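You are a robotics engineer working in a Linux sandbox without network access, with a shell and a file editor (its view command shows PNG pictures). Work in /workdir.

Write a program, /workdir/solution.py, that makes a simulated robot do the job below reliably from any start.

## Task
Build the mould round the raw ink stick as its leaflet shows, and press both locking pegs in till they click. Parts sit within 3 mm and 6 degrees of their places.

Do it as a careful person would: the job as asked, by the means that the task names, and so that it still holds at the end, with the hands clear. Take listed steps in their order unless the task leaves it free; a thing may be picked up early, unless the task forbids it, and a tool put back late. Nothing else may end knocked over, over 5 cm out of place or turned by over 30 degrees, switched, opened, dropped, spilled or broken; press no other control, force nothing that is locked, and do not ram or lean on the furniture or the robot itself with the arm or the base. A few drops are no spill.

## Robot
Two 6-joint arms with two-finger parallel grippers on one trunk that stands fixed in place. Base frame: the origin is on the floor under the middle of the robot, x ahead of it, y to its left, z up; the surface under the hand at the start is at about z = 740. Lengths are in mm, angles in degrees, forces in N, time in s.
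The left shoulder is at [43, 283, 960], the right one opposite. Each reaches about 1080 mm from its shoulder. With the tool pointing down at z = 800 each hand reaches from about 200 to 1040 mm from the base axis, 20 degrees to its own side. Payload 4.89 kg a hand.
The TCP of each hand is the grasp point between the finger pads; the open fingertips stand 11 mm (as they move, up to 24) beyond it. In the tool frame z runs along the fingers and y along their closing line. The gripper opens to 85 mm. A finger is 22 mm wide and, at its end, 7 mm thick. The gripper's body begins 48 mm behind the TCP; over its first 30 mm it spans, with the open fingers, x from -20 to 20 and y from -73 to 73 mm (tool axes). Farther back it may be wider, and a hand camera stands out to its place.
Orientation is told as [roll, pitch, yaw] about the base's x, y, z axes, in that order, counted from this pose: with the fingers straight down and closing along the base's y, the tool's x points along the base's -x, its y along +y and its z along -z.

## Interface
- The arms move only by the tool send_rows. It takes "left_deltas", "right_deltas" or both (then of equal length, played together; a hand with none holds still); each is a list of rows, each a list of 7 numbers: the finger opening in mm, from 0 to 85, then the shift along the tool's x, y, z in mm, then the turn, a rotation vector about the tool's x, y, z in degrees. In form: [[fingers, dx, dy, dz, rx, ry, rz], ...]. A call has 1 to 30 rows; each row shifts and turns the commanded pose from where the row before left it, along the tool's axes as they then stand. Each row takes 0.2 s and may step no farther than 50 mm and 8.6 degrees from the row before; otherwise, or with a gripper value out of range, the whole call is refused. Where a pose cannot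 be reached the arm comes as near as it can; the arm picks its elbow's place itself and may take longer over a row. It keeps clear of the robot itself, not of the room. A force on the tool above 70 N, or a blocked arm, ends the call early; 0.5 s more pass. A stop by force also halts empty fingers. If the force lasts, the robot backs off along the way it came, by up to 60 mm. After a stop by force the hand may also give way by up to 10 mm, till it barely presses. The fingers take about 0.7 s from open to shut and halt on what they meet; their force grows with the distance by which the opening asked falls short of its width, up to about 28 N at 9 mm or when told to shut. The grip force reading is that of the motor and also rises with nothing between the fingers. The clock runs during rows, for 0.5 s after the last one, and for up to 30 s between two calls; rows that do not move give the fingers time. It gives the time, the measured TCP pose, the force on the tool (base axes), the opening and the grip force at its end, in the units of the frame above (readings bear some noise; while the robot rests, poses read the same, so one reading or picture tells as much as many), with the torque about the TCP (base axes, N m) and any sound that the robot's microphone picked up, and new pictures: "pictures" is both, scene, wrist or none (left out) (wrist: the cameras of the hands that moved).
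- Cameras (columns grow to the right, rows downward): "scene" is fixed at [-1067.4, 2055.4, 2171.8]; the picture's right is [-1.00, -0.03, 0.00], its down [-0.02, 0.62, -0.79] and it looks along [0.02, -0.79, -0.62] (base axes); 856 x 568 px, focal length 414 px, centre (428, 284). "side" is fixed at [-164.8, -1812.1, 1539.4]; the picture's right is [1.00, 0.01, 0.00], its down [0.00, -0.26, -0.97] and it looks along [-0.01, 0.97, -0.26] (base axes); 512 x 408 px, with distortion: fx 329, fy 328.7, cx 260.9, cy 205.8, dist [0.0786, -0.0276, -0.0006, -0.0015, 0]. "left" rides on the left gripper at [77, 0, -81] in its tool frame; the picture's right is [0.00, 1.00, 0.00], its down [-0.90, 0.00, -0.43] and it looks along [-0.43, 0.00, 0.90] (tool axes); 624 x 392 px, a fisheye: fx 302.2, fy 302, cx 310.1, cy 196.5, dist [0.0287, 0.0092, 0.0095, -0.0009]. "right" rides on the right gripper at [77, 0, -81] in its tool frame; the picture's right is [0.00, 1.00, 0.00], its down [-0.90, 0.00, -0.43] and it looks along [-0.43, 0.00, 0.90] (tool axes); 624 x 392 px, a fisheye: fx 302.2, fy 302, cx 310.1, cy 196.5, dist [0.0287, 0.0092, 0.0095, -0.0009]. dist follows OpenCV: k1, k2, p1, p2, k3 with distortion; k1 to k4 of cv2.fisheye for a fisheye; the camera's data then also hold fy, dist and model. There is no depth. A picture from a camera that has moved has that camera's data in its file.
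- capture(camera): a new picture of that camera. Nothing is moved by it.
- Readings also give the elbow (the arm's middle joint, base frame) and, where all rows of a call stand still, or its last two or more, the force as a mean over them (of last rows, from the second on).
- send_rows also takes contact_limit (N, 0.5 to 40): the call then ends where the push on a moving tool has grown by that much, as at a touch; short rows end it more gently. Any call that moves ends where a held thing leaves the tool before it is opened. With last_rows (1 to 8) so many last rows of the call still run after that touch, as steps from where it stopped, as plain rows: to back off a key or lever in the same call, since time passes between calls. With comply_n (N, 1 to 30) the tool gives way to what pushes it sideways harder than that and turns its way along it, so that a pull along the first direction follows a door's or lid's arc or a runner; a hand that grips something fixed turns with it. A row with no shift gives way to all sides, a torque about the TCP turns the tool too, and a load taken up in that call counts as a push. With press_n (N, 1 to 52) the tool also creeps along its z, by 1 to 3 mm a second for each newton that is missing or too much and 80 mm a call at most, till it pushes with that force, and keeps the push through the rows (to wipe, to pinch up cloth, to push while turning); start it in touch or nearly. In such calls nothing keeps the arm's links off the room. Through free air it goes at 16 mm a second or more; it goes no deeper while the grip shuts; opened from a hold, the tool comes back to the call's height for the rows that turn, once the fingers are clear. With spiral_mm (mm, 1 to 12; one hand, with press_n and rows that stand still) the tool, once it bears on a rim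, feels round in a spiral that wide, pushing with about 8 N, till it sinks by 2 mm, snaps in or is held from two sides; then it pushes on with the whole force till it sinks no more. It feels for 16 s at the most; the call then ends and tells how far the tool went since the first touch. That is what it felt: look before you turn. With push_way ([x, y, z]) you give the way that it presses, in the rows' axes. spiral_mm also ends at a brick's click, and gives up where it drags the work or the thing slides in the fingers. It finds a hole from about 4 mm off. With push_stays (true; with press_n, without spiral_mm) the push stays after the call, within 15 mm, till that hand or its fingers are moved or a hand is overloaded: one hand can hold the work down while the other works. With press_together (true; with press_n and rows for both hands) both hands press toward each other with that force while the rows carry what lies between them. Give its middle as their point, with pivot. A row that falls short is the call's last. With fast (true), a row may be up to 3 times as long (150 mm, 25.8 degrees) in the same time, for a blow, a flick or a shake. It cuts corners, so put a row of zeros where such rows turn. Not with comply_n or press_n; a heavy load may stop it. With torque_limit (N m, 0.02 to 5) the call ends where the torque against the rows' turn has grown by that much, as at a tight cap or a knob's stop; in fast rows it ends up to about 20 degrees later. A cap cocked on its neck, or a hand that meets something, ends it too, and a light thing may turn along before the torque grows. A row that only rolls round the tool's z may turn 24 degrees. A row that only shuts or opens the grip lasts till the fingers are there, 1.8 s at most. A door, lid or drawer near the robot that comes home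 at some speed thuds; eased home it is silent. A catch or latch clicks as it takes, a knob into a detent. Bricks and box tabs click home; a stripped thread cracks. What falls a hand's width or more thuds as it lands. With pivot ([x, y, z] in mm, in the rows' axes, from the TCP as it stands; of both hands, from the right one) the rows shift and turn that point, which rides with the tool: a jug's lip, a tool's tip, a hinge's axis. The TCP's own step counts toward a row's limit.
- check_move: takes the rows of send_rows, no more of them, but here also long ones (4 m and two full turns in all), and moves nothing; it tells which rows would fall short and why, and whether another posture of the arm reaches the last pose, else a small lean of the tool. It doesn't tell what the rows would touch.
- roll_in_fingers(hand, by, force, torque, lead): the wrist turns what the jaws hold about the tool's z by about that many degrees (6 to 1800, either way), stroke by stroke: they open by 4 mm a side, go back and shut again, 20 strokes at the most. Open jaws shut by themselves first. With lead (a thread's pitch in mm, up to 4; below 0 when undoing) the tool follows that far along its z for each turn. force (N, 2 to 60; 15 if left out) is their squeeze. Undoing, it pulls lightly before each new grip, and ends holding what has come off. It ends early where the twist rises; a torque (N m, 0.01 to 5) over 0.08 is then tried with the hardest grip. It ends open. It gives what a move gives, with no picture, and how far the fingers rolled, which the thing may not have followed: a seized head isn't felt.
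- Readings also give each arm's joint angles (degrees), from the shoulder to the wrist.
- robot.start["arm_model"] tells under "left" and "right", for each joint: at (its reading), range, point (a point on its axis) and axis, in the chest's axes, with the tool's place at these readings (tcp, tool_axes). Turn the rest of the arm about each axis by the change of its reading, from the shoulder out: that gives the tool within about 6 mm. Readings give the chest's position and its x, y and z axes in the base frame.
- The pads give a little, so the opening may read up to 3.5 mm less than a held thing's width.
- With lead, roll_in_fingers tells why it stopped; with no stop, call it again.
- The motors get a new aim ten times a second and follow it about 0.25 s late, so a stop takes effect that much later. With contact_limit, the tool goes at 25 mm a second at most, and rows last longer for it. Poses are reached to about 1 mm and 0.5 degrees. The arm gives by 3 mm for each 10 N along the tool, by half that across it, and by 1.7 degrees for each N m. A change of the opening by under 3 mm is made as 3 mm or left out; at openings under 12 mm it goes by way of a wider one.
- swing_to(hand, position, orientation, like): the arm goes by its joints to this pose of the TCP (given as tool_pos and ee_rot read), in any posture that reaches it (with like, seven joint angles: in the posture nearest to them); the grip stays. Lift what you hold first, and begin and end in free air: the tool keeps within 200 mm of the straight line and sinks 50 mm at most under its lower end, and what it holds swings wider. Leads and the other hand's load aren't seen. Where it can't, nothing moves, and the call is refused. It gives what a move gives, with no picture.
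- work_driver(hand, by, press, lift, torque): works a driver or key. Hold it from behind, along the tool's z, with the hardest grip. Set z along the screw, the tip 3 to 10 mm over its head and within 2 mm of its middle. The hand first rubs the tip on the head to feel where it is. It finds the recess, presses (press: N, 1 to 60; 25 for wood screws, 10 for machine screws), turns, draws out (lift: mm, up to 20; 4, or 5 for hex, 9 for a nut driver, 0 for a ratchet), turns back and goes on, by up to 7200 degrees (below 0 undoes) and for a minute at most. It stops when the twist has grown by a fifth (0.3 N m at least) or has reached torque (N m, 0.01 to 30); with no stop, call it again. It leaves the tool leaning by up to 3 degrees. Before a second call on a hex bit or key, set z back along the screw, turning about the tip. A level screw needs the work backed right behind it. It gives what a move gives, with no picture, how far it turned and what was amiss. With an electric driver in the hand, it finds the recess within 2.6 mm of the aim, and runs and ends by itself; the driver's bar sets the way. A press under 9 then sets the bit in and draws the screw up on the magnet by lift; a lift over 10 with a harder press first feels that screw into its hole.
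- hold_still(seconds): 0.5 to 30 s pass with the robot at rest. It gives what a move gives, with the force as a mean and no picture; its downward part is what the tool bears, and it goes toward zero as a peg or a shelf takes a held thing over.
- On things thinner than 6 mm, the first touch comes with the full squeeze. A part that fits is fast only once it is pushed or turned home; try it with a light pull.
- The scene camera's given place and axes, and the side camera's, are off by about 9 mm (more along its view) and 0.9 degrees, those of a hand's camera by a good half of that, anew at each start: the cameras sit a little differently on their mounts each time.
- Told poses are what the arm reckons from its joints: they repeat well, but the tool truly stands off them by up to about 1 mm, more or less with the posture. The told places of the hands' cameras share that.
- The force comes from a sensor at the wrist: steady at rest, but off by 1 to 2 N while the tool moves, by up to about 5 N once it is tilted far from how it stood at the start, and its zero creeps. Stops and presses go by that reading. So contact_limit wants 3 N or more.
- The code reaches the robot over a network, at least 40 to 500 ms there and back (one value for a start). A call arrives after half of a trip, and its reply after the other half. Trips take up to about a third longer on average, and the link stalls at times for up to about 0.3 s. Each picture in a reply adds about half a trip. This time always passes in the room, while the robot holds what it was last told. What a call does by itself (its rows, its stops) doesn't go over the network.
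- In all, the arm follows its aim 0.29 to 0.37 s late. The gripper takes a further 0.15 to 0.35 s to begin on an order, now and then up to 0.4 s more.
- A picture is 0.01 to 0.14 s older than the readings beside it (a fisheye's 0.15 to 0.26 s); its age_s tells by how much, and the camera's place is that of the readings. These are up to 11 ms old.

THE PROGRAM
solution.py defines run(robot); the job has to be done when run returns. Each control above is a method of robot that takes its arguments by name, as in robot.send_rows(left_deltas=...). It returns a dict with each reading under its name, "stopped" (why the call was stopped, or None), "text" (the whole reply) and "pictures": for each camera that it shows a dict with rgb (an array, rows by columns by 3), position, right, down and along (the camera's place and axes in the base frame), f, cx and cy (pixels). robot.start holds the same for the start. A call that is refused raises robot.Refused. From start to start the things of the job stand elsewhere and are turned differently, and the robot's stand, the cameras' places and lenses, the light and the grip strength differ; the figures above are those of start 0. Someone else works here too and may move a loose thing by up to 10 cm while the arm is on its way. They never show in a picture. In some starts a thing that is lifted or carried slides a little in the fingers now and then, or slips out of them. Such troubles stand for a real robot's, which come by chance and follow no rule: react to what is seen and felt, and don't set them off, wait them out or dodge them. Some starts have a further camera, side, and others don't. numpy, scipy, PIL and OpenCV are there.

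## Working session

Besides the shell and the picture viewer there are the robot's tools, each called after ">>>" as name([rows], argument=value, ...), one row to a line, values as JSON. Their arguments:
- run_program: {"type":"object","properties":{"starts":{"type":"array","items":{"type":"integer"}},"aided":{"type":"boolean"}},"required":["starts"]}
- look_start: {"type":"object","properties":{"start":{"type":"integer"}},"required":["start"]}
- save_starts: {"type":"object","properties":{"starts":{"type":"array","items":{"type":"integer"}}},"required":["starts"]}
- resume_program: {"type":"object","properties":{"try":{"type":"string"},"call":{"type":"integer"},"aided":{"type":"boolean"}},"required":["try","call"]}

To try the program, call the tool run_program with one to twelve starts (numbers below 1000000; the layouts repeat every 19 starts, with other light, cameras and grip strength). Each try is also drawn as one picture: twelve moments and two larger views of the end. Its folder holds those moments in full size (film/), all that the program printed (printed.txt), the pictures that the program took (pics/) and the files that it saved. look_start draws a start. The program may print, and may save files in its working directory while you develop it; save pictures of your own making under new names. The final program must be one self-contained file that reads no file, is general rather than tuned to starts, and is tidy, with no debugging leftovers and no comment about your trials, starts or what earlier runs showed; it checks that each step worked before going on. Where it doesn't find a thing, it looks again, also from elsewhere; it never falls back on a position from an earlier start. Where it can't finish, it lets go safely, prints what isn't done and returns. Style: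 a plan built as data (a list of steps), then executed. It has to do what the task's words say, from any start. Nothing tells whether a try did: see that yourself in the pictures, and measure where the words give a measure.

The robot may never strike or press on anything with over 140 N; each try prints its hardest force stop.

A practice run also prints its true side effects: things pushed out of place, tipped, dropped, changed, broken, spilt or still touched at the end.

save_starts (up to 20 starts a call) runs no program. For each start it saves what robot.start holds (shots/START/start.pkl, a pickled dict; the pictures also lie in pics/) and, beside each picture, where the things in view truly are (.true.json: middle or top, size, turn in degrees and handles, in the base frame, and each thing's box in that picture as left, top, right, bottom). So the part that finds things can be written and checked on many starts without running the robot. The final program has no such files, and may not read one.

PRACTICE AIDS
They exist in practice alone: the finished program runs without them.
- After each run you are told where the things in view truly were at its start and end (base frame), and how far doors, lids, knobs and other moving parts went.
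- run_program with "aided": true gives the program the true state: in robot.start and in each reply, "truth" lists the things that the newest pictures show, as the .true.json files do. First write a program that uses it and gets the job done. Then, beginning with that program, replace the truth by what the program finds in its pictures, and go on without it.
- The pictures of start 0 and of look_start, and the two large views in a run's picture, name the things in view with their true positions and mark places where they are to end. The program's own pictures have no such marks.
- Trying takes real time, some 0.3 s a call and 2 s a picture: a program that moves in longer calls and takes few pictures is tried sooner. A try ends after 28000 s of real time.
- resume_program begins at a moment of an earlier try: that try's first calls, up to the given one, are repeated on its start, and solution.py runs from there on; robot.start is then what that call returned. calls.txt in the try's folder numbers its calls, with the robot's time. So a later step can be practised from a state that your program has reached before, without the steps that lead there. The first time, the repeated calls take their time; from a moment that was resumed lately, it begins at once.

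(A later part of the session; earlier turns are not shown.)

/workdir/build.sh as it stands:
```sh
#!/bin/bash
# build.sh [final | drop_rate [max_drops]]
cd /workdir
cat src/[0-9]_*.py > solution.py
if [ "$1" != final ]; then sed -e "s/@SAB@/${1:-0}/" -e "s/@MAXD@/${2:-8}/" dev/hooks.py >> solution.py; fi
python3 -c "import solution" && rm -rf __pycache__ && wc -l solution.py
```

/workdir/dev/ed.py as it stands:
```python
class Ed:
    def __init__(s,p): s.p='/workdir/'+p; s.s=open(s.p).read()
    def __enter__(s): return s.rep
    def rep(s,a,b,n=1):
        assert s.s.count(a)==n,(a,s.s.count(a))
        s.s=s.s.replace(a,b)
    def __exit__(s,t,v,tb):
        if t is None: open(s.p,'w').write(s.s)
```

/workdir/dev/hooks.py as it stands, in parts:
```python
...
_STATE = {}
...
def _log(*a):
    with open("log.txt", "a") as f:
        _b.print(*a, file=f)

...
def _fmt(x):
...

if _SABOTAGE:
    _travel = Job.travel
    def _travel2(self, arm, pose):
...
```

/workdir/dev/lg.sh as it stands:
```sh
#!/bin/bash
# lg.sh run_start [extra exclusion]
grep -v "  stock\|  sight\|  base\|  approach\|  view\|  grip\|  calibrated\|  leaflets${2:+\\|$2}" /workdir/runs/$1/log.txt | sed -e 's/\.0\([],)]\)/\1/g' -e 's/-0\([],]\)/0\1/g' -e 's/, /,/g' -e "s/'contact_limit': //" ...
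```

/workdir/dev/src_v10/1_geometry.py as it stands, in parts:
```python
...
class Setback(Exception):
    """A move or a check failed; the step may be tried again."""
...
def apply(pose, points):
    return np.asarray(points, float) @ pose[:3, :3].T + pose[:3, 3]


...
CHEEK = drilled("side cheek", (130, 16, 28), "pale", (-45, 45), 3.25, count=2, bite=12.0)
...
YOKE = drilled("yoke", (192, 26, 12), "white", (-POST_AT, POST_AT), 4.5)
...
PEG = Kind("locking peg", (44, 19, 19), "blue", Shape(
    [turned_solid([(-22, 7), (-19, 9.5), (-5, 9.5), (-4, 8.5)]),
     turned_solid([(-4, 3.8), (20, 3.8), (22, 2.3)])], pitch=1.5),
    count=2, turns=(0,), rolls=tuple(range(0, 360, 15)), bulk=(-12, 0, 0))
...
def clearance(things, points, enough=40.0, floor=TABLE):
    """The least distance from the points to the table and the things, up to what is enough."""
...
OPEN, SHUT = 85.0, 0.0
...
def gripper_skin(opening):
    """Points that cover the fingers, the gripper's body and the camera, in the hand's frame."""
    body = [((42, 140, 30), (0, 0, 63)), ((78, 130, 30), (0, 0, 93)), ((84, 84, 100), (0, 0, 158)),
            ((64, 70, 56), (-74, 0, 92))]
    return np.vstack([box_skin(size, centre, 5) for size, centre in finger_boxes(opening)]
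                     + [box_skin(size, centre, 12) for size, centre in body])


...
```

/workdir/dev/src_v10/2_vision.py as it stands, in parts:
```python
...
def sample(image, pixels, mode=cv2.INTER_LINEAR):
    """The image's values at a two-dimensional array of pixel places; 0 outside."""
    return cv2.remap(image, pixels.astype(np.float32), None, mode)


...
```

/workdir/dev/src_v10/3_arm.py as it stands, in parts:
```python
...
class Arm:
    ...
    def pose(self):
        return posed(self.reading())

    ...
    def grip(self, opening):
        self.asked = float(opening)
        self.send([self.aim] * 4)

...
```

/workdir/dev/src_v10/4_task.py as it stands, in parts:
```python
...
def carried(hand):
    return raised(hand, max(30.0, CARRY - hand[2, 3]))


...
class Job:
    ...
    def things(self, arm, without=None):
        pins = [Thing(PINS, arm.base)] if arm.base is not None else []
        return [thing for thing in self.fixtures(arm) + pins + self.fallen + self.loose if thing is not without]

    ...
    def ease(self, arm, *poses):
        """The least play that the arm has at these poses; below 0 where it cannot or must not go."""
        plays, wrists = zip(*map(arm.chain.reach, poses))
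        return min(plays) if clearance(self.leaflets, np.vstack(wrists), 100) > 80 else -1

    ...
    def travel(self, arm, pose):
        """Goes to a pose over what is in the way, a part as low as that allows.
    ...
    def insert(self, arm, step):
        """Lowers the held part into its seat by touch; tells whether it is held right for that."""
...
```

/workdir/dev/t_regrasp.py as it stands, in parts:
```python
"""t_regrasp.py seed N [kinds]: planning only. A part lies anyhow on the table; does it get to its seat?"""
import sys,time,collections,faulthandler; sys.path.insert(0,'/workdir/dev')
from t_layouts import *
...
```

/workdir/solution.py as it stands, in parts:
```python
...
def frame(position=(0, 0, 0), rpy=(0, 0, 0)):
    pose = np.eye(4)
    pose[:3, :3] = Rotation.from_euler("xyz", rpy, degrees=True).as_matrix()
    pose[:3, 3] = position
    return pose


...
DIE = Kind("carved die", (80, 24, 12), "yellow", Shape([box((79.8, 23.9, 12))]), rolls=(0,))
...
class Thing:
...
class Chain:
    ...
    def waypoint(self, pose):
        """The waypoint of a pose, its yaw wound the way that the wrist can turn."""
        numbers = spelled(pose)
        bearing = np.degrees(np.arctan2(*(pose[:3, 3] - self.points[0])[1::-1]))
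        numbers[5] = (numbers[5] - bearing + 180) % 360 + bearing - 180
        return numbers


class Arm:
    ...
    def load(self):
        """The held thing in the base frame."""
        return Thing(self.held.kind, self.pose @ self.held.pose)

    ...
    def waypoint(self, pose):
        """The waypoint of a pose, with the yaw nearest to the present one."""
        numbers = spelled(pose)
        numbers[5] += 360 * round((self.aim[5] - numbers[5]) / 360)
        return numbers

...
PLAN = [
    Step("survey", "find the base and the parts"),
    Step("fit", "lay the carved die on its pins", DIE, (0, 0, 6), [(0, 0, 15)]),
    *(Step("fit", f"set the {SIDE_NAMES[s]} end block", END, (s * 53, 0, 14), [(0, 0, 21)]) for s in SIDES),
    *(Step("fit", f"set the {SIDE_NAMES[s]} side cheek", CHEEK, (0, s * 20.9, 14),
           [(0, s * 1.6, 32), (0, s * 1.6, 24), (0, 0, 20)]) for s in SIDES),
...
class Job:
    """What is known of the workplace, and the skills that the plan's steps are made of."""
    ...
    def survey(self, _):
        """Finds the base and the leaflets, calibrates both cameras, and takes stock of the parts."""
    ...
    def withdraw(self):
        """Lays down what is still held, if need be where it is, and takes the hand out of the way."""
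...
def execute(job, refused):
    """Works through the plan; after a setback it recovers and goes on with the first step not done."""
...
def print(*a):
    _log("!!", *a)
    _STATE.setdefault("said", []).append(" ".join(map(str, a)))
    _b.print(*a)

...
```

```bash
cd /workdir; ./build.sh 0; python3 - <<'EOF'
import pickle,numpy as np
st=pickle.load(open('/workdir/shots/90013/start.pkl','rb'))
def plain(x):
    if isinstance(x,dict): return {k:plain(v) for k,v in x.items() if k not in('rgb','text','truth')}
    if isinstance(x,np.ndarray): return x.tolist()
    return x
st=plain(st); st['pictures']={k:st['pictures'][k] for k in('left','right')}
open('/workdir/solution.py','a').write('''
_START = %r
class _Proxy:
    def __init__(self, robot):
        self._r, self.start, self.Refused = robot, _START, robot.Refused
    def __getattr__(self, name):
        return getattr(self._r, name)
def run(robot):
    job = Job(_Proxy(robot))
    now = robot.hold_still(seconds=0.5)
    for arm in job.arms:
        arm.reply = now
        arm.aim = arm.chain.waypoint(arm.pose)
    job.arm = job.arms[0]
    job.survey(None); job.done.add(PLAN[0])
    job.loose = [t for t in job.loose if t.kind is not DIE]
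    job.missing.append(Thing(DIE, frame((669, 306, 760))))
    try:
        execute(job, robot.Refused)
    finally:
        job.withdraw()
    print("left over", [step.name for step in PLAN if step not in job.done])
''' % st)
EOF
python3 -c "import solution"
```

```text
1869 solution.py
```

>>> resume_program(try="049_start90013", call=62)

```text
start 90013: the program ran to its end; ended at 961 s after 290 calls; force stops 0; side effects: none; picture: runs/052_start90013/film.png
truly, at the start (base frame, mm): carved die middle [669.0, 306.0, 746.0], turned -65.0 degrees; end block middle [613.0, 189.0, 754.0], turned 26.0 degrees; side cheek middle [549.0, -241.0, 754.0], turned -81.0 degrees; end block middle [701.0, 200.0, 754.0], turned -3.0 degrees; side cheek middle [759.0, -229.0, 754.0], turned -18.0 degrees; raw ink stick middle [576.0, 25.0, 746.0], turned -133.0 degrees; red pressing block middle [766.0, 315.0, 749.0], turned 38.0 degrees; mould yoke middle [658.0, 51.0, 746.0], turned -93.0 degrees; blue locking peg middle [790.0, -302.0, 749.0], turned -94.0 degrees; blue locking peg middle [610.0, -340.0, 749.0], turned -170.0 degrees; peg holder middle [617.0, -248.0, 756.0], turned -90.0 degrees; brass brush cap middle [670.0, 435.0, 761.0], turned -90.0 degrees; pocket brush middle [589.0, 485.0, 752.0], turned 0.0 degrees; cork stopper middle [747.0, 437.0, 751.0], turned -90.0 degrees; brush rest middle [590.0, 500.0, 746.0], turned -90.0 degrees; white mixing dish middle [670.0, 512.0, 749.0], turned -90.0 degrees
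truly, at the end (base frame, mm): carved die middle [747.0, -50.0, 766.0], turned -90.0 degrees; end block middle [747.0, -103.0, 774.0], turned 0.0 degrees; side cheek middle [768.0, -49.0, 774.0], turned -90.0 degrees; end block middle [747.0, 3.0, 774.0], turned 0.0 degrees; side cheek middle [726.0, -49.0, 774.0], turned 90.0 degrees; red pressing block middle [748.0, -50.0, 793.0], turned -90.0 degrees; mould yoke middle [747.0, -50.0, 809.0], turned -90.0 degrees; blue locking peg middle [747.0, 33.0, 811.0], turned 170.0 degrees; blue locking peg middle [747.0, -133.0, 811.0], turned -170.0 degrees; brass brush cap middle [670.0, 435.0, 761.0], turned -90.0 degrees; white mixing dish middle [670.0, 512.0, 749.0], turned -90.0 degrees; blue-bound cane middle [575.0, -755.0, 755.0], turned -179.0 degrees; white-bound cane middle [621.0, -755.0, 755.0], turned -179.0 degrees; peg holder middle [617.0, -248.0, 756.0], turned -90.0 degrees; cane rest middle [642.0, -755.0, 746.0], turned -90.0 degrees; teal water pot middle [747.0, 515.0, 761.0], turned -90.0 degrees
left over []
```

```bash
cd /workdir; dev/lg.sh 052_start90013 "  hyp" | head -40 | cut -c1-230; grep "  view" runs/052_start90013/log.txt | sed -n 19,36p | cut -c1-120
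```

```text
> fit [lay the carved die on its pins]
> hunt [carved die:1.00@[669,306,760,0,0,0]]
  located carved die:0.90@[673,288.4,751.9,-89.9,-0.2,-64.6] in [18,19,20,21,22] (2s) TRUE []
> note [carved die:0.90@[673,288.4,751.9,-89.9,-0.2,-64.6]]
> take [left,carved die:0.90@[673,288.4,751.9,-89.9,-0.2,-64.6],grasp(w80.0 m1 c41 [0,-11.6,12.4,0,65,-90])]
  measure take carved die:1.00@[672.6,288.4,751.5,-89.9,-0.2,-64.4] from [673,288.4,751.9,-89.9,-0.2,-64.6]
  send t=366.5 {7} -> None [] at [683.3,293.8,763.5,0.4,-24.7,-154.9] aimz 763.2 F [0.1,0.5,0.4] open 85.2
  held carved die:1.00@[6.5,-0.2,-16,-65,0.1,90.3]
  taken carved die:1.00@[6.5,-0.2,-16,-65,0.1,90.3]
> line_up [left,lay the carved die on its pins,[0,0]]
> set_down [left]
  held carved die:1.00@[6,0,-20.3,-64.9,0.1,90.1]
  send t=386.3 {5} -> None [] at [599.6,-122.7,769.7,-0.1,35.1,-90.3] aimz 769.3 F [-2.9,0.1,1.2] open 80.0
> note [carved die:1.00@[600,-120,746,0,0,0]]
> take [left,carved die:0.95@[599.8,-116.4,746,0,0,-0.2],grasp(w24.0 m0 c0 [0,0,20.8,0,0,0])]
  measure take carved die:1.00@[599.8,-116.5,745.9,0,0,0] from [599.8,-116.4,746,0,0,-0.2]
  send t=407.5 {7} -> None [] at [600.2,-116.9,766.7,0.1,0.1,0.1] aimz 766.6 F [0,-0.5,1.1] open 32.4
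  held carved die:1.00@[-0.4,0,-20.8,0,0,0]
  taken carved die:1.00@[-0.4,0,-20.8,0,0,0]
> line_up [left,lay the carved die on its pins,[0,0]]
  held carved die:1.00@[-1,0,-22.4,0,0,0.1]
  held carved die:1.00@[-0.9,0,-22.4,0,0,0.1]
  send t=428.6 {10} -> None [] at [747.9,-49.7,789.2,0.3,0.1,-89.5] aimz 786.1 F [-1,-0.4,6.4] open 24.0
  measure fit carved die:1.00@[748.2,-49.1,766.1,0,-0.4,90.6] from [748,-49.1,765.3,-0.1,0.1,90.4]
> fit [set the first end block]
> take [left,end block:1.00@[613.4,189,754,0,0,26],grasp(w24.0 m0 c0 [0,0,28.8,0,0,90])]
  measure take end block:1.00@[613.4,189.1,753.8,0,0,26.3] from [613.4,189,754,0,0,26]
  send t=453.8 {7} -> None [] at [613.1,189.2,782.5,0.2,0.1,116.3] aimz 782.6 F [0.3,-0.5,0.7] open 33.6
  held end block:1.00@[0.1,-0.1,-28.8,0,0,-90]
  taken end block:1.00@[0.1,-0.1,-28.8,0,0,-90]
> line_up [left,set the first end block,[0,0]]
  held end block:1.00@[0.1,-0.2,-28.8,0,0,-90]
  held end block:1.00@[0,-0.2,-28.8,0.1,0,-90]
  send t=477.3 {10} -> None [] at [748.3,-102,802.2,-0.2,0.3,90.2] aimz 800.5 F [-0.8,0.6,4.1] open 24.0
  measure fit end block:0.70@[748.7,-102,773.1,0,0.3,90.2] from [748.3,-102.1,773.3,-0.1,0.1,90.4]
> fit [set the second end block]
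> take [left,end block:1.00@[701.2,200.9,753.9,0,0,-1.8],grasp(w24.0 m0 c0 [0,0,28.8,0,0,90])]
  measure take end block:1.00@[700.9,201.3,753.8,0,0,-2.1] from [701.2,200.9,753.9,0,0,-1.8]
  send t=497.6 {7} -> None [] at [700.8,201.2,782.7,-0.1,-0.1,88.2] aimz 782.5 F [-0.4,0,0.9] open 32.4
  held end block:1.00@[0.1,-0.1,-29,0,0,-90]
  view18 t=332.2 left [689.6, 305.5, 915.3, -0.2, 20.0, -0.1] open 85.2
  view19 t=338.3 left [690.1, 249.7, 883.4, 0.2, -14.9, 109.8] open 85.2
  view20 t=343.6 left [607.8, 271.0, 878.1, 0.0, -20.0, 29.9] open 85.2
  view21 t=348.2 left [607.9, 341.2, 877.8, 0.1, -20.0, -30.1] open 85.2
  view22 t=353.5 left [690.0, 362.9, 883.5, -0.1, -15.2, -110.2] open 85.2
  view23 t=361.3 left [684.3, 293.6, 793.2, 0.4, -24.7, -154.9] open 85.2
  view24 t=370.7 left [683.5, 293.5, 783.6, 0.4, -24.7, -154.9] open 80.0
  view25 t=378.7 left [599.3, -119.4, 803.2, -0.1, 35.1, -90.3] open 80.0
  view26 t=397.8 left [599.8, -120.5, 885.3, 0.0, -0.0, 0.1] open 85.2
  view27 t=402.3 left [599.3, -117.8, 796.6, 0.1, 0.1, 0.1] open 32.4
  view28 t=411.7 left [600.0, -116.9, 786.7, 0.1, 0.1, 0.1] open 24.0
  view29 t=418.1 left [748.4, -49.5, 817.7, 0.4, -0.1, -89.5] open 24.0
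  view30 t=423.6 left [747.9, -49.7, 802.4, 0.3, -0.1, -89.6] open 24.0
  view31 t=434.4 left [747.9, -49.6, 859.7, 0.3, -0.3, -89.5] open 32.0
  view32 t=444.2 left [612.0, 189.6, 885.2, 0.1, 0.2, 115.2] open 84.8
  view33 t=448.6 left [613.2, 188.4, 812.1, 0.2, 0.1, 115.8] open 33.6
  view34 t=458.2 left [612.9, 189.1, 802.5, 0.2, 0.1, 116.3] open 24.0
  view35 t=465.6 left [748.9, -101.9, 839.4, -0.2, 0.2, 90.8] open 24.0
```

```bash
cd /workdir; python3 - <<'EOF'
import sys; sys.path.insert(0,'/workdir/dev')
from ed import Ed
with Ed('dev/hooks.py') as rep:
    rep("if _SABOTAGE:\n",'''if _SABOTAGE < 0:
    _take = Job.take
    def _take2(self, arm, thing, grasp):
        _take(self, arm, thing, grasp)
        dice, done = _STATE["dice"], _STATE.setdefault("sided", [])
        if thing.kind in done or grasp.moves or thing.kind is PEG:
            return
        done.append(thing.kind)
        if thing.kind in (CHEEK, YOKE) and dice.random() < 0.6 or dice.random() > -_SABOTAGE:
            return
        for roll in dice.sample([62, -62], 2):
            for z in (800, 815, 830, 845):
                tip = frame((*thing.pose[:2, 3], z), (roll, 0, arm.aim[5]))
                skin = apply(tip, gripper_skin(OPEN))
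                if clearance(self.things(arm), skin) > 10 and self.ease(arm, tip, carried(tip)) > 20:
                    self.travel(arm, tip)
                    held, arm.held = arm.held, None
                    arm.grip(min(OPEN, arm.span + 25)); arm.grip(SHUT)
                    arm.held = held
                    _log("  SABOTAGE at", _fmt(arm.pose))
                    raise Setback(f"test drop of the {held.kind.name}")
    Job.take = _take2

if _SABOTAGE > 0:
''')
EOF
./build.sh -1
```

```text
1892 solution.py
```

>>> run_program(starts=[600,601,602,603,604,605], aided=true)

```text
start 600: the program ran to its end; ended at 1349 s after 430 calls; force stops 0; side effects: none; picture: runs/053_start600/film.png
truly, at the start (base frame, mm): carved die middle [576.0, 133.0, 746.0], turned -23.0 degrees; end block middle [622.0, -7.0, 754.0], turned 125.0 degrees; side cheek middle [591.0, -335.0, 754.0], turned -171.0 degrees; end block middle [671.0, 117.0, 754.0], turned -94.0 degrees; side cheek middle [806.0, -222.0, 754.0], turned -28.0 degrees; raw ink stick middle [503.0, -118.0, 746.0], turned -94.0 degrees; red pressing block middle [528.0, 36.0, 749.0], turned -87.0 degrees; mould yoke middle [572.0, -50.0, 746.0], turned -90.0 degrees; blue locking peg middle [841.0, -329.0, 749.0], turned -47.0 degrees; blue locking peg middle [627.0, -76.0, 749.0], turned 140.0 degrees; peg holder middle [567.0, -248.0, 756.0], turned -90.0 degrees; mould leaflet middle [885.0, 43.0, 873.0], turned -91.0 degrees
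truly, at the end (base frame, mm): carved die middle [697.0, -49.0, 766.0], turned 90.0 degrees; end block middle [697.0, -103.0, 774.0], turned -90.0 degrees; side cheek middle [676.0, -49.0, 774.0], turned 90.0 degrees; end block middle [697.0, 4.0, 774.0], turned -90.0 degrees; side cheek middle [718.0, -50.0, 774.0], turned 90.0 degrees; raw ink stick middle [695.0, -50.0, 778.0], turned 90.0 degrees; red pressing block middle [698.0, -49.0, 793.0], turned 90.0 degrees; mould yoke middle [697.0, -49.0, 809.0], turned -90.0 degrees; blue locking peg middle [697.0, 33.0, 811.0], turned 170.0 degrees; blue locking peg middle [697.0, -133.0, 811.0], turned -168.0 degrees; brush rest middle [540.0, 500.0, 746.0], turned -90.0 degrees; brass brush cap middle [620.0, 435.0, 761.0], turned -90.0 degrees; blue-bound cane middle [525.0, -755.0, 755.0], turned -179.0 degrees; white-bound cane middle [571.0, -755.0, 755.0], turned -179.0 degrees; teal water pot middle [697.0, 515.0, 761.0], turned -90.0 degrees; cane rest middle [592.0, -755.0, 746.0], turned -90.0 degrees
set the first end block: test drop of the end block
put in the ink stick: test drop of the ink stick
put in the pressing block: test drop of the pressing block
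stick the first peg in: the fingers missed the locking peg

start 601: the program ran to its end; ended at 1208 s after 429 calls; force stops 0; side effects: none; picture: runs/053_start601/film.png
truly, at the start (base frame, mm): carved die middle [616.0, -135.0, 746.0], turned -119.0 degrees; end block middle [717.0, 127.0, 754.0], turned 1.0 degrees; side cheek middle [488.0, -251.0, 754.0], turned -87.0 degrees; end block middle [644.0, 104.0, 754.0], turned 27.0 degrees; side cheek middle [676.0, -276.0, 754.0], turned 60.0 degrees; raw ink stick middle [578.0, 244.0, 746.0], turned 43.0 degrees; red pressing block middle [727.0, 176.0, 749.0], turned 179.0 degrees; mould yoke middle [506.0, -40.0, 746.0], turned -67.0 degrees; blue locking peg middle [582.0, -335.0, 749.0], turned 177.0 degrees; blue locking peg middle [763.0, -14.0, 749.0], turned 133.0 degrees; peg holder middle [567.0, -248.0, 756.0], turned -90.0 degrees; red-bound cane middle [617.0, -755.0, 755.0], turned -179.0 degrees; black-bound cane middle [663.0, -755.0, 755.0], turned -179.0 degrees; white-bound cane middle [571.0, -755.0, 755.0], turned -179.0 degrees; cane rest middle [592.0, -755.0, 746.0], turned -90.0 degrees; blue-bound cane middle [525.0, -755.0, 755.0], turned -179.0 degrees
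truly, at the end (base frame, mm): carved die middle [697.0, -50.0, 766.0], turned -90.0 degrees; end block middle [697.0, 3.0, 774.0], turned 0.0 degrees; side cheek middle [676.0, -50.0, 774.0], turned 90.0 degrees; end block middle [697.0, -103.0, 774.0], turned 180.0 degrees; side cheek middle [718.0, -50.0, 774.0], turned -90.0 degrees; raw ink stick middle [697.0, -50.0, 778.0], turned 90.0 degrees; red pressing block middle [697.0, -49.0, 793.0], turned 90.0 degrees; mould yoke middle [697.0, -50.0, 809.0], turned -90.0 degrees; blue locking peg middle [697.0, 33.0, 811.0], turned 146.0 degrees; blue locking peg middle [697.0, -133.0, 811.0], turned 149.0 degrees; pocket brush middle [539.0, 485.0, 752.0], turned 0.0 degrees; brush rest middle [540.0, 500.0, 746.0], turned -90.0 degrees; brass brush cap middle [620.0, 435.0, 761.0], turned -90.0 degrees; white mixing dish middle [620.0, 512.0, 749.0], turned -90.0 degrees; blue-bound cane middle [525.0, -755.0, 755.0], turned -179.0 degrees; white-bound cane middle [571.0, -755.0, 755.0], turned -179.0 degrees
lay the carved die on its pins: the carved die does not lie as it did
lay the carved die on its pins: test drop of the carved die
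set the first end block: test drop of the end block
set the first side cheek: the side cheek slipped from the fingers
lay the yoke on the posts: test drop of the yoke

start 602: the program ran to its end; ended at 1175 s after 369 calls; force stops 0; side effects: none; picture: runs/053_start602/film.png
truly, at the start (base frame, mm): carved die middle [579.0, 384.0, 746.0], turned -30.0 degrees; end block middle [506.0, 110.0, 754.0], turned 165.0 degrees; side cheek middle [590.0, 76.0, 754.0], turned -105.0 degrees; end block middle [824.0, 373.0, 754.0], turned -62.0 degrees; side cheek middle [793.0, -193.0, 754.0], turned -168.0 degrees; raw ink stick middle [767.0, 236.0, 746.0], turned -109.0 degrees; red pressing block middle [499.0, 54.0, 749.0], turned -8.0 degrees; mould yoke middle [621.0, 241.0, 746.0], turned -3.0 degrees; blue locking peg middle [588.0, 186.0, 750.0], turned 155.0 degrees; blue locking peg middle [494.0, -39.0, 749.0], turned 89.0 degrees; peg holder middle [567.0, -148.0, 756.0], turned -90.0 degrees; brass brush cap middle [620.0, 535.0, 761.0], turned -90.0 degrees; cork stopper middle [697.0, 537.0, 751.0], turned -90.0 degrees; mould leaflet middle [904.0, 67.0, 873.0], turned -91.0 degrees; teal water pot middle [697.0, 615.0, 761.0], turned -90.0 degrees; pocket brush middle [539.0, 585.0, 752.0], turned 0.0 degrees
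truly, at the end (base frame, mm): carved die middle [697.0, 50.0, 766.0], turned -90.0 degrees; end block middle [697.0, -3.0, 774.0], turned 90.0 degrees; side cheek middle [676.0, 50.0, 774.0], turned -90.0 degrees; end block middle [697.0, 103.0, 774.0], turned -91.0 degrees; side cheek middle [718.0, 50.0, 774.0], turned -90.0 degrees; raw ink stick middle [697.0, 49.0, 778.0], turned -90.0 degrees; red pressing block middle [697.0, 50.0, 793.0], turned 90.0 degrees; mould yoke middle [697.0, 50.0, 809.0], turned -90.0 degrees; blue locking peg middle [697.0, -33.0, 811.0], turned -169.0 degrees; blue locking peg middle [697.0, 133.0, 811.0], turned -168.0 degrees; pocket brush middle [539.0, 585.0, 752.0], turned 0.0 degrees; brush rest middle [540.0, 600.0, 746.0], turned -90.0 degrees; blue-bound cane middle [525.0, -655.0, 755.0], turned -179.0 degrees; white-bound cane middle [571.0, -655.0, 755.0], turned -179.0 degrees; cane rest middle [592.0, -655.0, 746.0], turned -90.0 degrees; white mixing dish middle [620.0, 612.0, 749.0], turned -90.0 degrees
lay the carved die on its pins: test drop of the carved die
set the first end block: the end block slipped from the fingers
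put in the ink stick: test drop of the ink stick
stick the first peg in: the locking peg slipped from the fingers
stick the first peg in: the locking peg slipped from the fingers

start 603: the program ran to its end; ended at 1414 s after 500 calls; force stops 0; side effects: none; picture: runs/053_start603/film.png
truly, at the start (base frame, mm): carved die middle [566.0, 314.0, 746.0], turned 49.0 degrees; end block middle [681.0, 257.0, 754.0], turned 15.0 degrees; side cheek middle [572.0, -2.0, 754.0], turned -87.0 degrees; end block middle [755.0, 219.0, 754.0], turned 140.0 degrees; side cheek middle [766.0, -38.0, 754.0], turned -92.0 degrees; raw ink stick middle [738.0, 329.0, 746.0], turned -110.0 degrees; red pressing block middle [506.0, 56.0, 749.0], turned 133.0 degrees; mould yoke middle [552.0, 150.0, 746.0], turned 13.0 degrees; blue locking peg middle [633.0, -223.0, 750.0], turned 166.0 degrees; blue locking peg middle [619.0, 37.0, 749.0], turned 108.0 degrees; peg holder middle [567.0, -148.0, 756.0], turned -90.0 degrees; brass brush cap middle [620.0, 535.0, 761.0], turned -90.0 degrees; cork stopper middle [697.0, 537.0, 751.0], turned -90.0 degrees
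truly, at the end (base frame, mm): carved die middle [697.0, 50.0, 766.0], turned 90.0 degrees; end block middle [697.0, -3.0, 774.0], turned 0.0 degrees; side cheek middle [718.0, 50.0, 774.0], turned -90.0 degrees; end block middle [697.0, 103.0, 774.0], turned -90.0 degrees; side cheek middle [676.0, 50.0, 774.0], turned -90.0 degrees; red pressing block middle [697.0, 50.0, 793.0], turned -90.0 degrees; mould yoke middle [697.0, 50.0, 809.0], turned -90.0 degrees; blue locking peg middle [697.0, 133.0, 811.0], turned -129.0 degrees; blue locking peg middle [697.0, -33.0, 811.0], turned 162.0 degrees; pocket brush middle [539.0, 585.0, 752.0], turned 0.0 degrees; brush rest middle [540.0, 600.0, 746.0], turned -90.0 degrees; blue-bound cane middle [525.0, -655.0, 755.0], turned -179.0 degrees; white-bound cane middle [571.0, -655.0, 755.0], turned -179.0 degrees; white mixing dish middle [620.0, 612.0, 749.0], turned -90.0 degrees; cane rest middle [592.0, -655.0, 746.0], turned -90.0 degrees; red-bound cane middle [617.0, -655.0, 755.0], turned -179.0 degrees
lay the carved die on its pins: test drop of the carved die
set the first end block: test drop of the end block
set the first side cheek: the side cheek slipped from the fingers
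put in the ink stick: test drop of the ink stick
put in the pressing block: test drop of the pressing block
put in the pressing block: the pressing block does not lie as it did
stick the first peg in: the locking peg slipped from the fingers

start 604: the program ran to its end; ended at 831 s after 310 calls; force stops 0; side effects: none; picture: runs/053_start604/film.png
truly, at the start (base frame, mm): carved die middle [568.0, 163.0, 746.0], turned -25.0 degrees; end block middle [585.0, 259.0, 754.0], turned -6.0 degrees; side cheek middle [621.0, -177.0, 754.0], turned -178.0 degrees; end block middle [573.0, 333.0, 754.0], turned -50.0 degrees; side cheek middle [722.0, -34.0, 754.0], turned 0.0 degrees; raw ink stick middle [600.0, 396.0, 746.0], turned -9.0 degrees; red pressing block middle [758.0, 345.0, 749.0], turned -43.0 degrees; mould yoke middle [671.0, 266.0, 746.0], turned -90.0 degrees; blue locking peg middle [676.0, 126.0, 749.0], turned -111.0 degrees; blue locking peg middle [594.0, 57.0, 749.0], turned 19.0 degrees; peg holder middle [617.0, -98.0, 756.0], turned -90.0 degrees; brass brush cap middle [670.0, 585.0, 761.0], turned -90.0 degrees; pocket brush middle [589.0, 635.0, 752.0], turned 0.0 degrees; cork stopper middle [747.0, 587.0, 751.0], turned -90.0 degrees
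truly, at the end (base frame, mm): end block middle [747.0, 153.0, 774.0], turned -91.0 degrees; side cheek middle [768.0, 100.0, 774.0], turned 90.0 degrees; end block middle [747.0, 47.0, 774.0], turned 0.0 degrees; side cheek middle [726.0, 100.0, 774.0], turned -90.0 degrees; red pressing block middle [748.0, 100.0, 793.0], turned -90.0 degrees; mould yoke middle [747.0, 100.0, 809.0], turned -90.0 degrees; blue locking peg middle [747.0, 17.0, 811.0], turned 169.0 degrees; blue locking peg middle [747.0, 183.0, 811.0], turned 179.0 degrees; blue-bound cane middle [575.0, -605.0, 755.0], turned -179.0 degrees; pocket brush middle [589.0, 635.0, 752.0], turned 0.0 degrees; white-bound cane middle [621.0, -605.0, 755.0], turned -179.0 degrees; brush rest middle [590.0, 650.0, 746.0], turned -90.0 degrees; cane rest middle [642.0, -605.0, 746.0], turned -90.0 degrees; red-bound cane middle [667.0, -605.0, 755.0], turned -179.0 degrees; white mixing dish middle [670.0, 662.0, 749.0], turned -90.0 degrees; black-bound cane middle [713.0, -605.0, 755.0], turned -179.0 degrees
set the first end block: test drop of the end block
put in the ink stick: test drop of the ink stick

start 605: the program ran to its end; ended at 2147 s after 738 calls; force stops 0; side effects: none; picture: runs/053_start605/film.png
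truly, at the start (base frame, mm): carved die middle [541.0, 204.0, 746.0], turned 120.0 degrees; end block middle [773.0, -150.0, 754.0], turned 24.0 degrees; side cheek middle [691.0, -267.0, 754.0], turned -174.0 degrees; end block middle [496.0, 112.0, 754.0], turned -171.0 degrees; side cheek middle [665.0, -386.0, 754.0], turned 31.0 degrees; raw ink stick middle [504.0, -180.0, 746.0], turned 111.0 degrees; red pressing block middle [729.0, 136.0, 749.0], turned -113.0 degrees; mould yoke middle [602.0, -86.0, 746.0], turned 70.0 degrees; blue locking peg middle [493.0, -31.0, 749.0], turned -169.0 degrees; blue locking peg middle [480.0, -321.0, 749.0], turned -123.0 degrees; peg holder middle [567.0, -298.0, 756.0], turned -90.0 degrees; brass brush cap middle [620.0, 385.0, 761.0], turned -90.0 degrees; cork stopper middle [697.0, 387.0, 751.0], turned -90.0 degrees; pocket brush middle [539.0, 435.0, 752.0], turned 0.0 degrees
truly, at the end (base frame, mm): side cheek middle [718.0, -100.0, 774.0], turned -90.0 degrees; end block middle [697.0, -46.0, 774.0], turned -180.0 degrees; side cheek middle [676.0, -99.0, 774.0], turned 90.0 degrees; raw ink stick middle [697.0, -99.0, 778.0], turned -90.0 degrees; red pressing block middle [697.0, -100.0, 793.0], turned -90.0 degrees; mould yoke middle [595.0, -99.0, 753.0], turned 93.0 degrees; blue locking peg middle [493.0, -31.0, 749.0], turned -169.0 degrees; blue locking peg middle [480.0, -321.0, 749.0], turned -123.0 degrees; pocket brush middle [539.0, 435.0, 752.0], turned 0.0 degrees; brush rest middle [540.0, 450.0, 746.0], turned -90.0 degrees; white mixing dish middle [620.0, 462.0, 749.0], turned -90.0 degrees; brass brush cap middle [620.0, 385.0, 761.0], turned -90.0 degrees; peg holder middle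 [567.0, -298.0, 756.0], turned -90.0 degrees; paint block middle [662.0, 630.0, 753.0], turned -90.0 degrees; teal water pot middle [697.0, 465.0, 761.0], turned -90.0 degrees; blue-bound cane middle [525.0, -805.0, 755.0], turned -179.0 degrees
lay the carved die on its pins: test drop of the carved die
set the first end block: test drop of the end block
put in the ink stick: test drop of the ink stick
put in the pressing block: test drop of the pressing block
lay the yoke on the posts: test drop of the yoke
lay the yoke on the posts: the yoke slipped from the fingers
lay the yoke on the posts: the yoke does not lie as it did
lay the yoke on the posts: no yoke was found
lay the yoke on the posts: no yoke was found
lay the yoke on the posts: no yoke was found
Not done: lay the yoke on the posts; stick the first peg in; press the first peg home; stick the second peg in; press the second peg home; check the finished mould
```

```bash
cd /workdir; dev/lg.sh 053_start605 "  hyp" | awk '/fit \[lay the yoke/{f=1} f' | head -70 | cut -c1-250
```

```text
> fit [lay the yoke on the posts]
> take [left,yoke:1.00@[602.1,-86,745.8,0,0,70],grasp(w26.0 m0 c0 [0,0,20.6,0,0,180])]
  measure take yoke:0.98@[601.9,-86.3,745.7,0,0,70] from [602.1,-86,745.8,0,0,70]
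  send t=799.2 {7} -> None [] at [602.3,-86.2,766.3,0.1,0.1,-110] aimz 766.3 F [0.5,0.3,0.6] open 35.1
  TRUE in hand mould yoke [ -0.1   0.1 -20.4] 70.0 0
  held yoke:1.00@[0.3,0.2,-20.7,0,0.2,180]
  taken yoke:1.00@[0.3,0.2,-20.7,0,0.2,180]
  SABOTAGE at [602.2,-86,815,62.2,0,-109.9]
!! lay the yoke on the posts: test drop of the yoke
> recover [lay the yoke on the posts]
> hunt [yoke:1.00@[619.4,-92.5,805.5,-62.2,0.1,70]]
  located yoke:0.60@[613.9,-92.1,752.7,-89.9,0,83.9] in [103,104,105,106,107] (8s) TRUE [((614,-92,753),84,90)]
> note [yoke:0.60@[613.9,-92.1,752.7,-89.9,0,83.9]]
> re [[103,104,105,106,107]]
  reed end block:0.71@[698.1,-151.7,773.9,-4.5,-1.7,93.9] from [697,-152.8,773.3,0,-0.1,90.1]
  reed end block:0.84@[697.4,-46.6,774,-2.4,0.1,90] from [696.9,-46.8,773.4,0,-0.1,90.1]
  reed side cheek:0.70@[717.7,-99.9,773.8,1.7,0.1,89.8] from [717.9,-99.7,773.3,0,-0.1,90.1]
  reed side cheek:0.91@[676.4,-99.5,773.8,-0.3,0,89.5] from [676.1,-99.8,773.3,0,-0.1,90.1]
  reed pressing block:0.84@[696.5,-100.2,793.3,2.8,0.5,89.7] from [697,-99.8,792.3,0,-0.1,90.1]
> fit [lay the yoke on the posts]
> take [right,yoke:0.60@[613.9,-92.1,752.7,-89.9,0,83.9],grasp(w12.0 m2 c6 [-101,-21,0,-90,0,135])]
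  measure take yoke:1.00@[613.7,-91.9,752.6,-89.9,0,83.9] from [613.9,-92.1,752.7,-89.9,0,83.9]
  send t=874.8 {7} -> None [] at [603,-192.2,774,-0.2,45.1,-96.2] aimz 773.6 F [0.3,-0.7,1.2] open 21.4
  TRUE in hand mould yoke [-56.5   0.5 -86.5] 84.0 90
  held yoke:1.00@[-56,0.2,-86.6,-90.1,45,179.6]
  taken yoke:1.00@[-56,0.2,-86.6,-90.1,45,179.6]
> line_up [right,lay the yoke on the posts,[0,0]]
> set_down [right]
  FOLLOW the yoke slipped from the fingers from [602.9,-192.4,793.6,-0.2,45,-96.3] to [539.8,-171.7,971.8,-0.4,-45,90.4] at [593.2,-189.5,871,0,30.9,-67.2] doubt [0.24,0.24,0.24,0.04,0.04,0.04] joints [-1.8,24.2,0,104.4,114.6,62.1,61.9] F [1.1,-0.4,-
!! lay the yoke on the posts: the yoke slipped from the fingers
> recover [lay the yoke on the posts]
> hunt [yoke:1.00@[557.6,-104.1,825.4,-90,14.1,112.5]]
  located yoke:0.46@[595.1,-99.6,761.5,-88.9,0,93.3] in [110,111,112,113,114] (8s) TRUE [((595,-99,753),93,90)]
> note [yoke:0.46@[595.1,-99.6,761.5,-88.9,0,93.3]]
> re [[110,111,112,113,114]]
  reed side cheek:0.83@[676.3,-99.8,773,-0.5,0.1,89.5] from [676,-100,772.7,0,0,90]
  reed pressing block:0.87@[697.3,-100.9,791.6,-1.9,0.3,89.6] from [696.9,-100,791.7,0,0,90]
> fit [lay the yoke on the posts]
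> take [right,yoke:0.46@[595.1,-99.6,761.5,-88.9,0,93.3],grasp(w12.0 m2 c6 [106.5,-17,0,-90,0,-135])]
  measure take yoke:0.18@[590.9,-100.3,761.5,-88.9,0,91.2] from [595.1,-99.6,761.5,-88.9,0,93.3]
!! lay the yoke on the posts: the yoke does not lie as it did
> recover [lay the yoke on the posts]
> hunt [yoke:0.46@[595.1,-99.6,761.5,-88.9,0,93.3]]
  located yoke:0.33@[596.2,-99.5,760.9,-84.6,-0.2,93.2] in [116,117,118,119,120] (6s) TRUE [((595,-99,753),93,90)]
> re [[116,117,118,119,120]]
  reed end block:0.53@[698.4,-152.1,773.5,-5.7,-1.6,92.7] from [696.9,-153,772.7,0,0,90]
  located end block:0.59@[697,-152.6,772.9,0,0,90] in [116,117,118,119,120] (6s) TRUE [((697,-46,774),-180,0),((697,-152,774),90,0)]
  reed end block:0.76@[697.7,-46.8,772.9,-2.3,1,91] from [696.9,-47,772.7,0,0,90]
  reed side cheek:0.93@[676.4,-99.6,772.8,-0.2,0,89.6] from [676,-100,772.7,0,0,90]
  reed pressing block:0.88@[696.9,-100.4,792,2.7,0.5,89.6] from [696.9,-100,791.7,0,0,90]
> fit [lay the yoke on the posts]
> hunt [yoke:1.00@[696.9,-100,758.7,0,0,90]]
  located yoke:0.33@[599.4,-99.4,755.7,-164.8,0.1,93.3] in [133,134,135,136,137] (10s) TRUE [((595,-99,753),93,90)]
> re [[133,134,135,136,137]]
  reed end block:0.64@[698.7,-152.7,772.7,-5.5,1.1,88.6] from [696.9,-153,772.7,0,0,90]
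  reed end block:0.71@[697.3,-46.7,773,-1.4,-1.1,90.3] from [696.9,-47,772.7,0,0,90]
  reed side cheek:0.68@[717.4,-100.1,772.7,3.2,-0.1,90] from [717.8,-100,772.7,0,0,90]
  reed side cheek:0.86@[676.2,-99.7,773,-0.1,-0.1,89.6] from [676,-100,772.7,0,0,90]
  reed pressing block:0.83@[697.2,-100.3,791.4,-3.1,0.2,90.1] from [696.9,-100,791.7,0,0,90]
> hunt [yoke:1.00@[760,-330,0,0,0,0]]
  located yoke:0.00@[697.7,-99.9,808.3,0.1,0.1,90] in [138,139,140,141,142] (4s) TRUE [((595,-99,753),93,90)]
> hunt [yoke:1.00@[760,-110,0,0,0,0]]
  located yoke:0.00@[697.6,-100,808.8,0.1,0,90] in [143,144,145,146,147] (6s) TRUE [((595,-99,753),93,90)]
> re [[143,144,145,146,147]]
  reed end block:0.63@[698.2,-153.1,772.7,-2.2,3.8,90.3] from [696.9,-153,772.7,0,0,90]
  reed end block:0.73@[696.6,-46.7,772.7,1.7,-0.6,91] from [696.9,-47,772.7,0,0,90]
  reed side cheek:0.86@[718,-100,773.1,0.5,0.1,90] from [717.8,-100,772.7,0,0,90]
  reed side cheek:0.87@[676.4,-99.5,773.1,-0.1,0.1,89.6] from [676,-100,772.7,0,0,90]
  reed pressing block:0.81@[697.1,-100,792.1,-7.6,0.2,89.6] from [696.9,-100,791.7,0,0,90]
> hunt [yoke:1.00@[760,110,0,0,0,0]]
```

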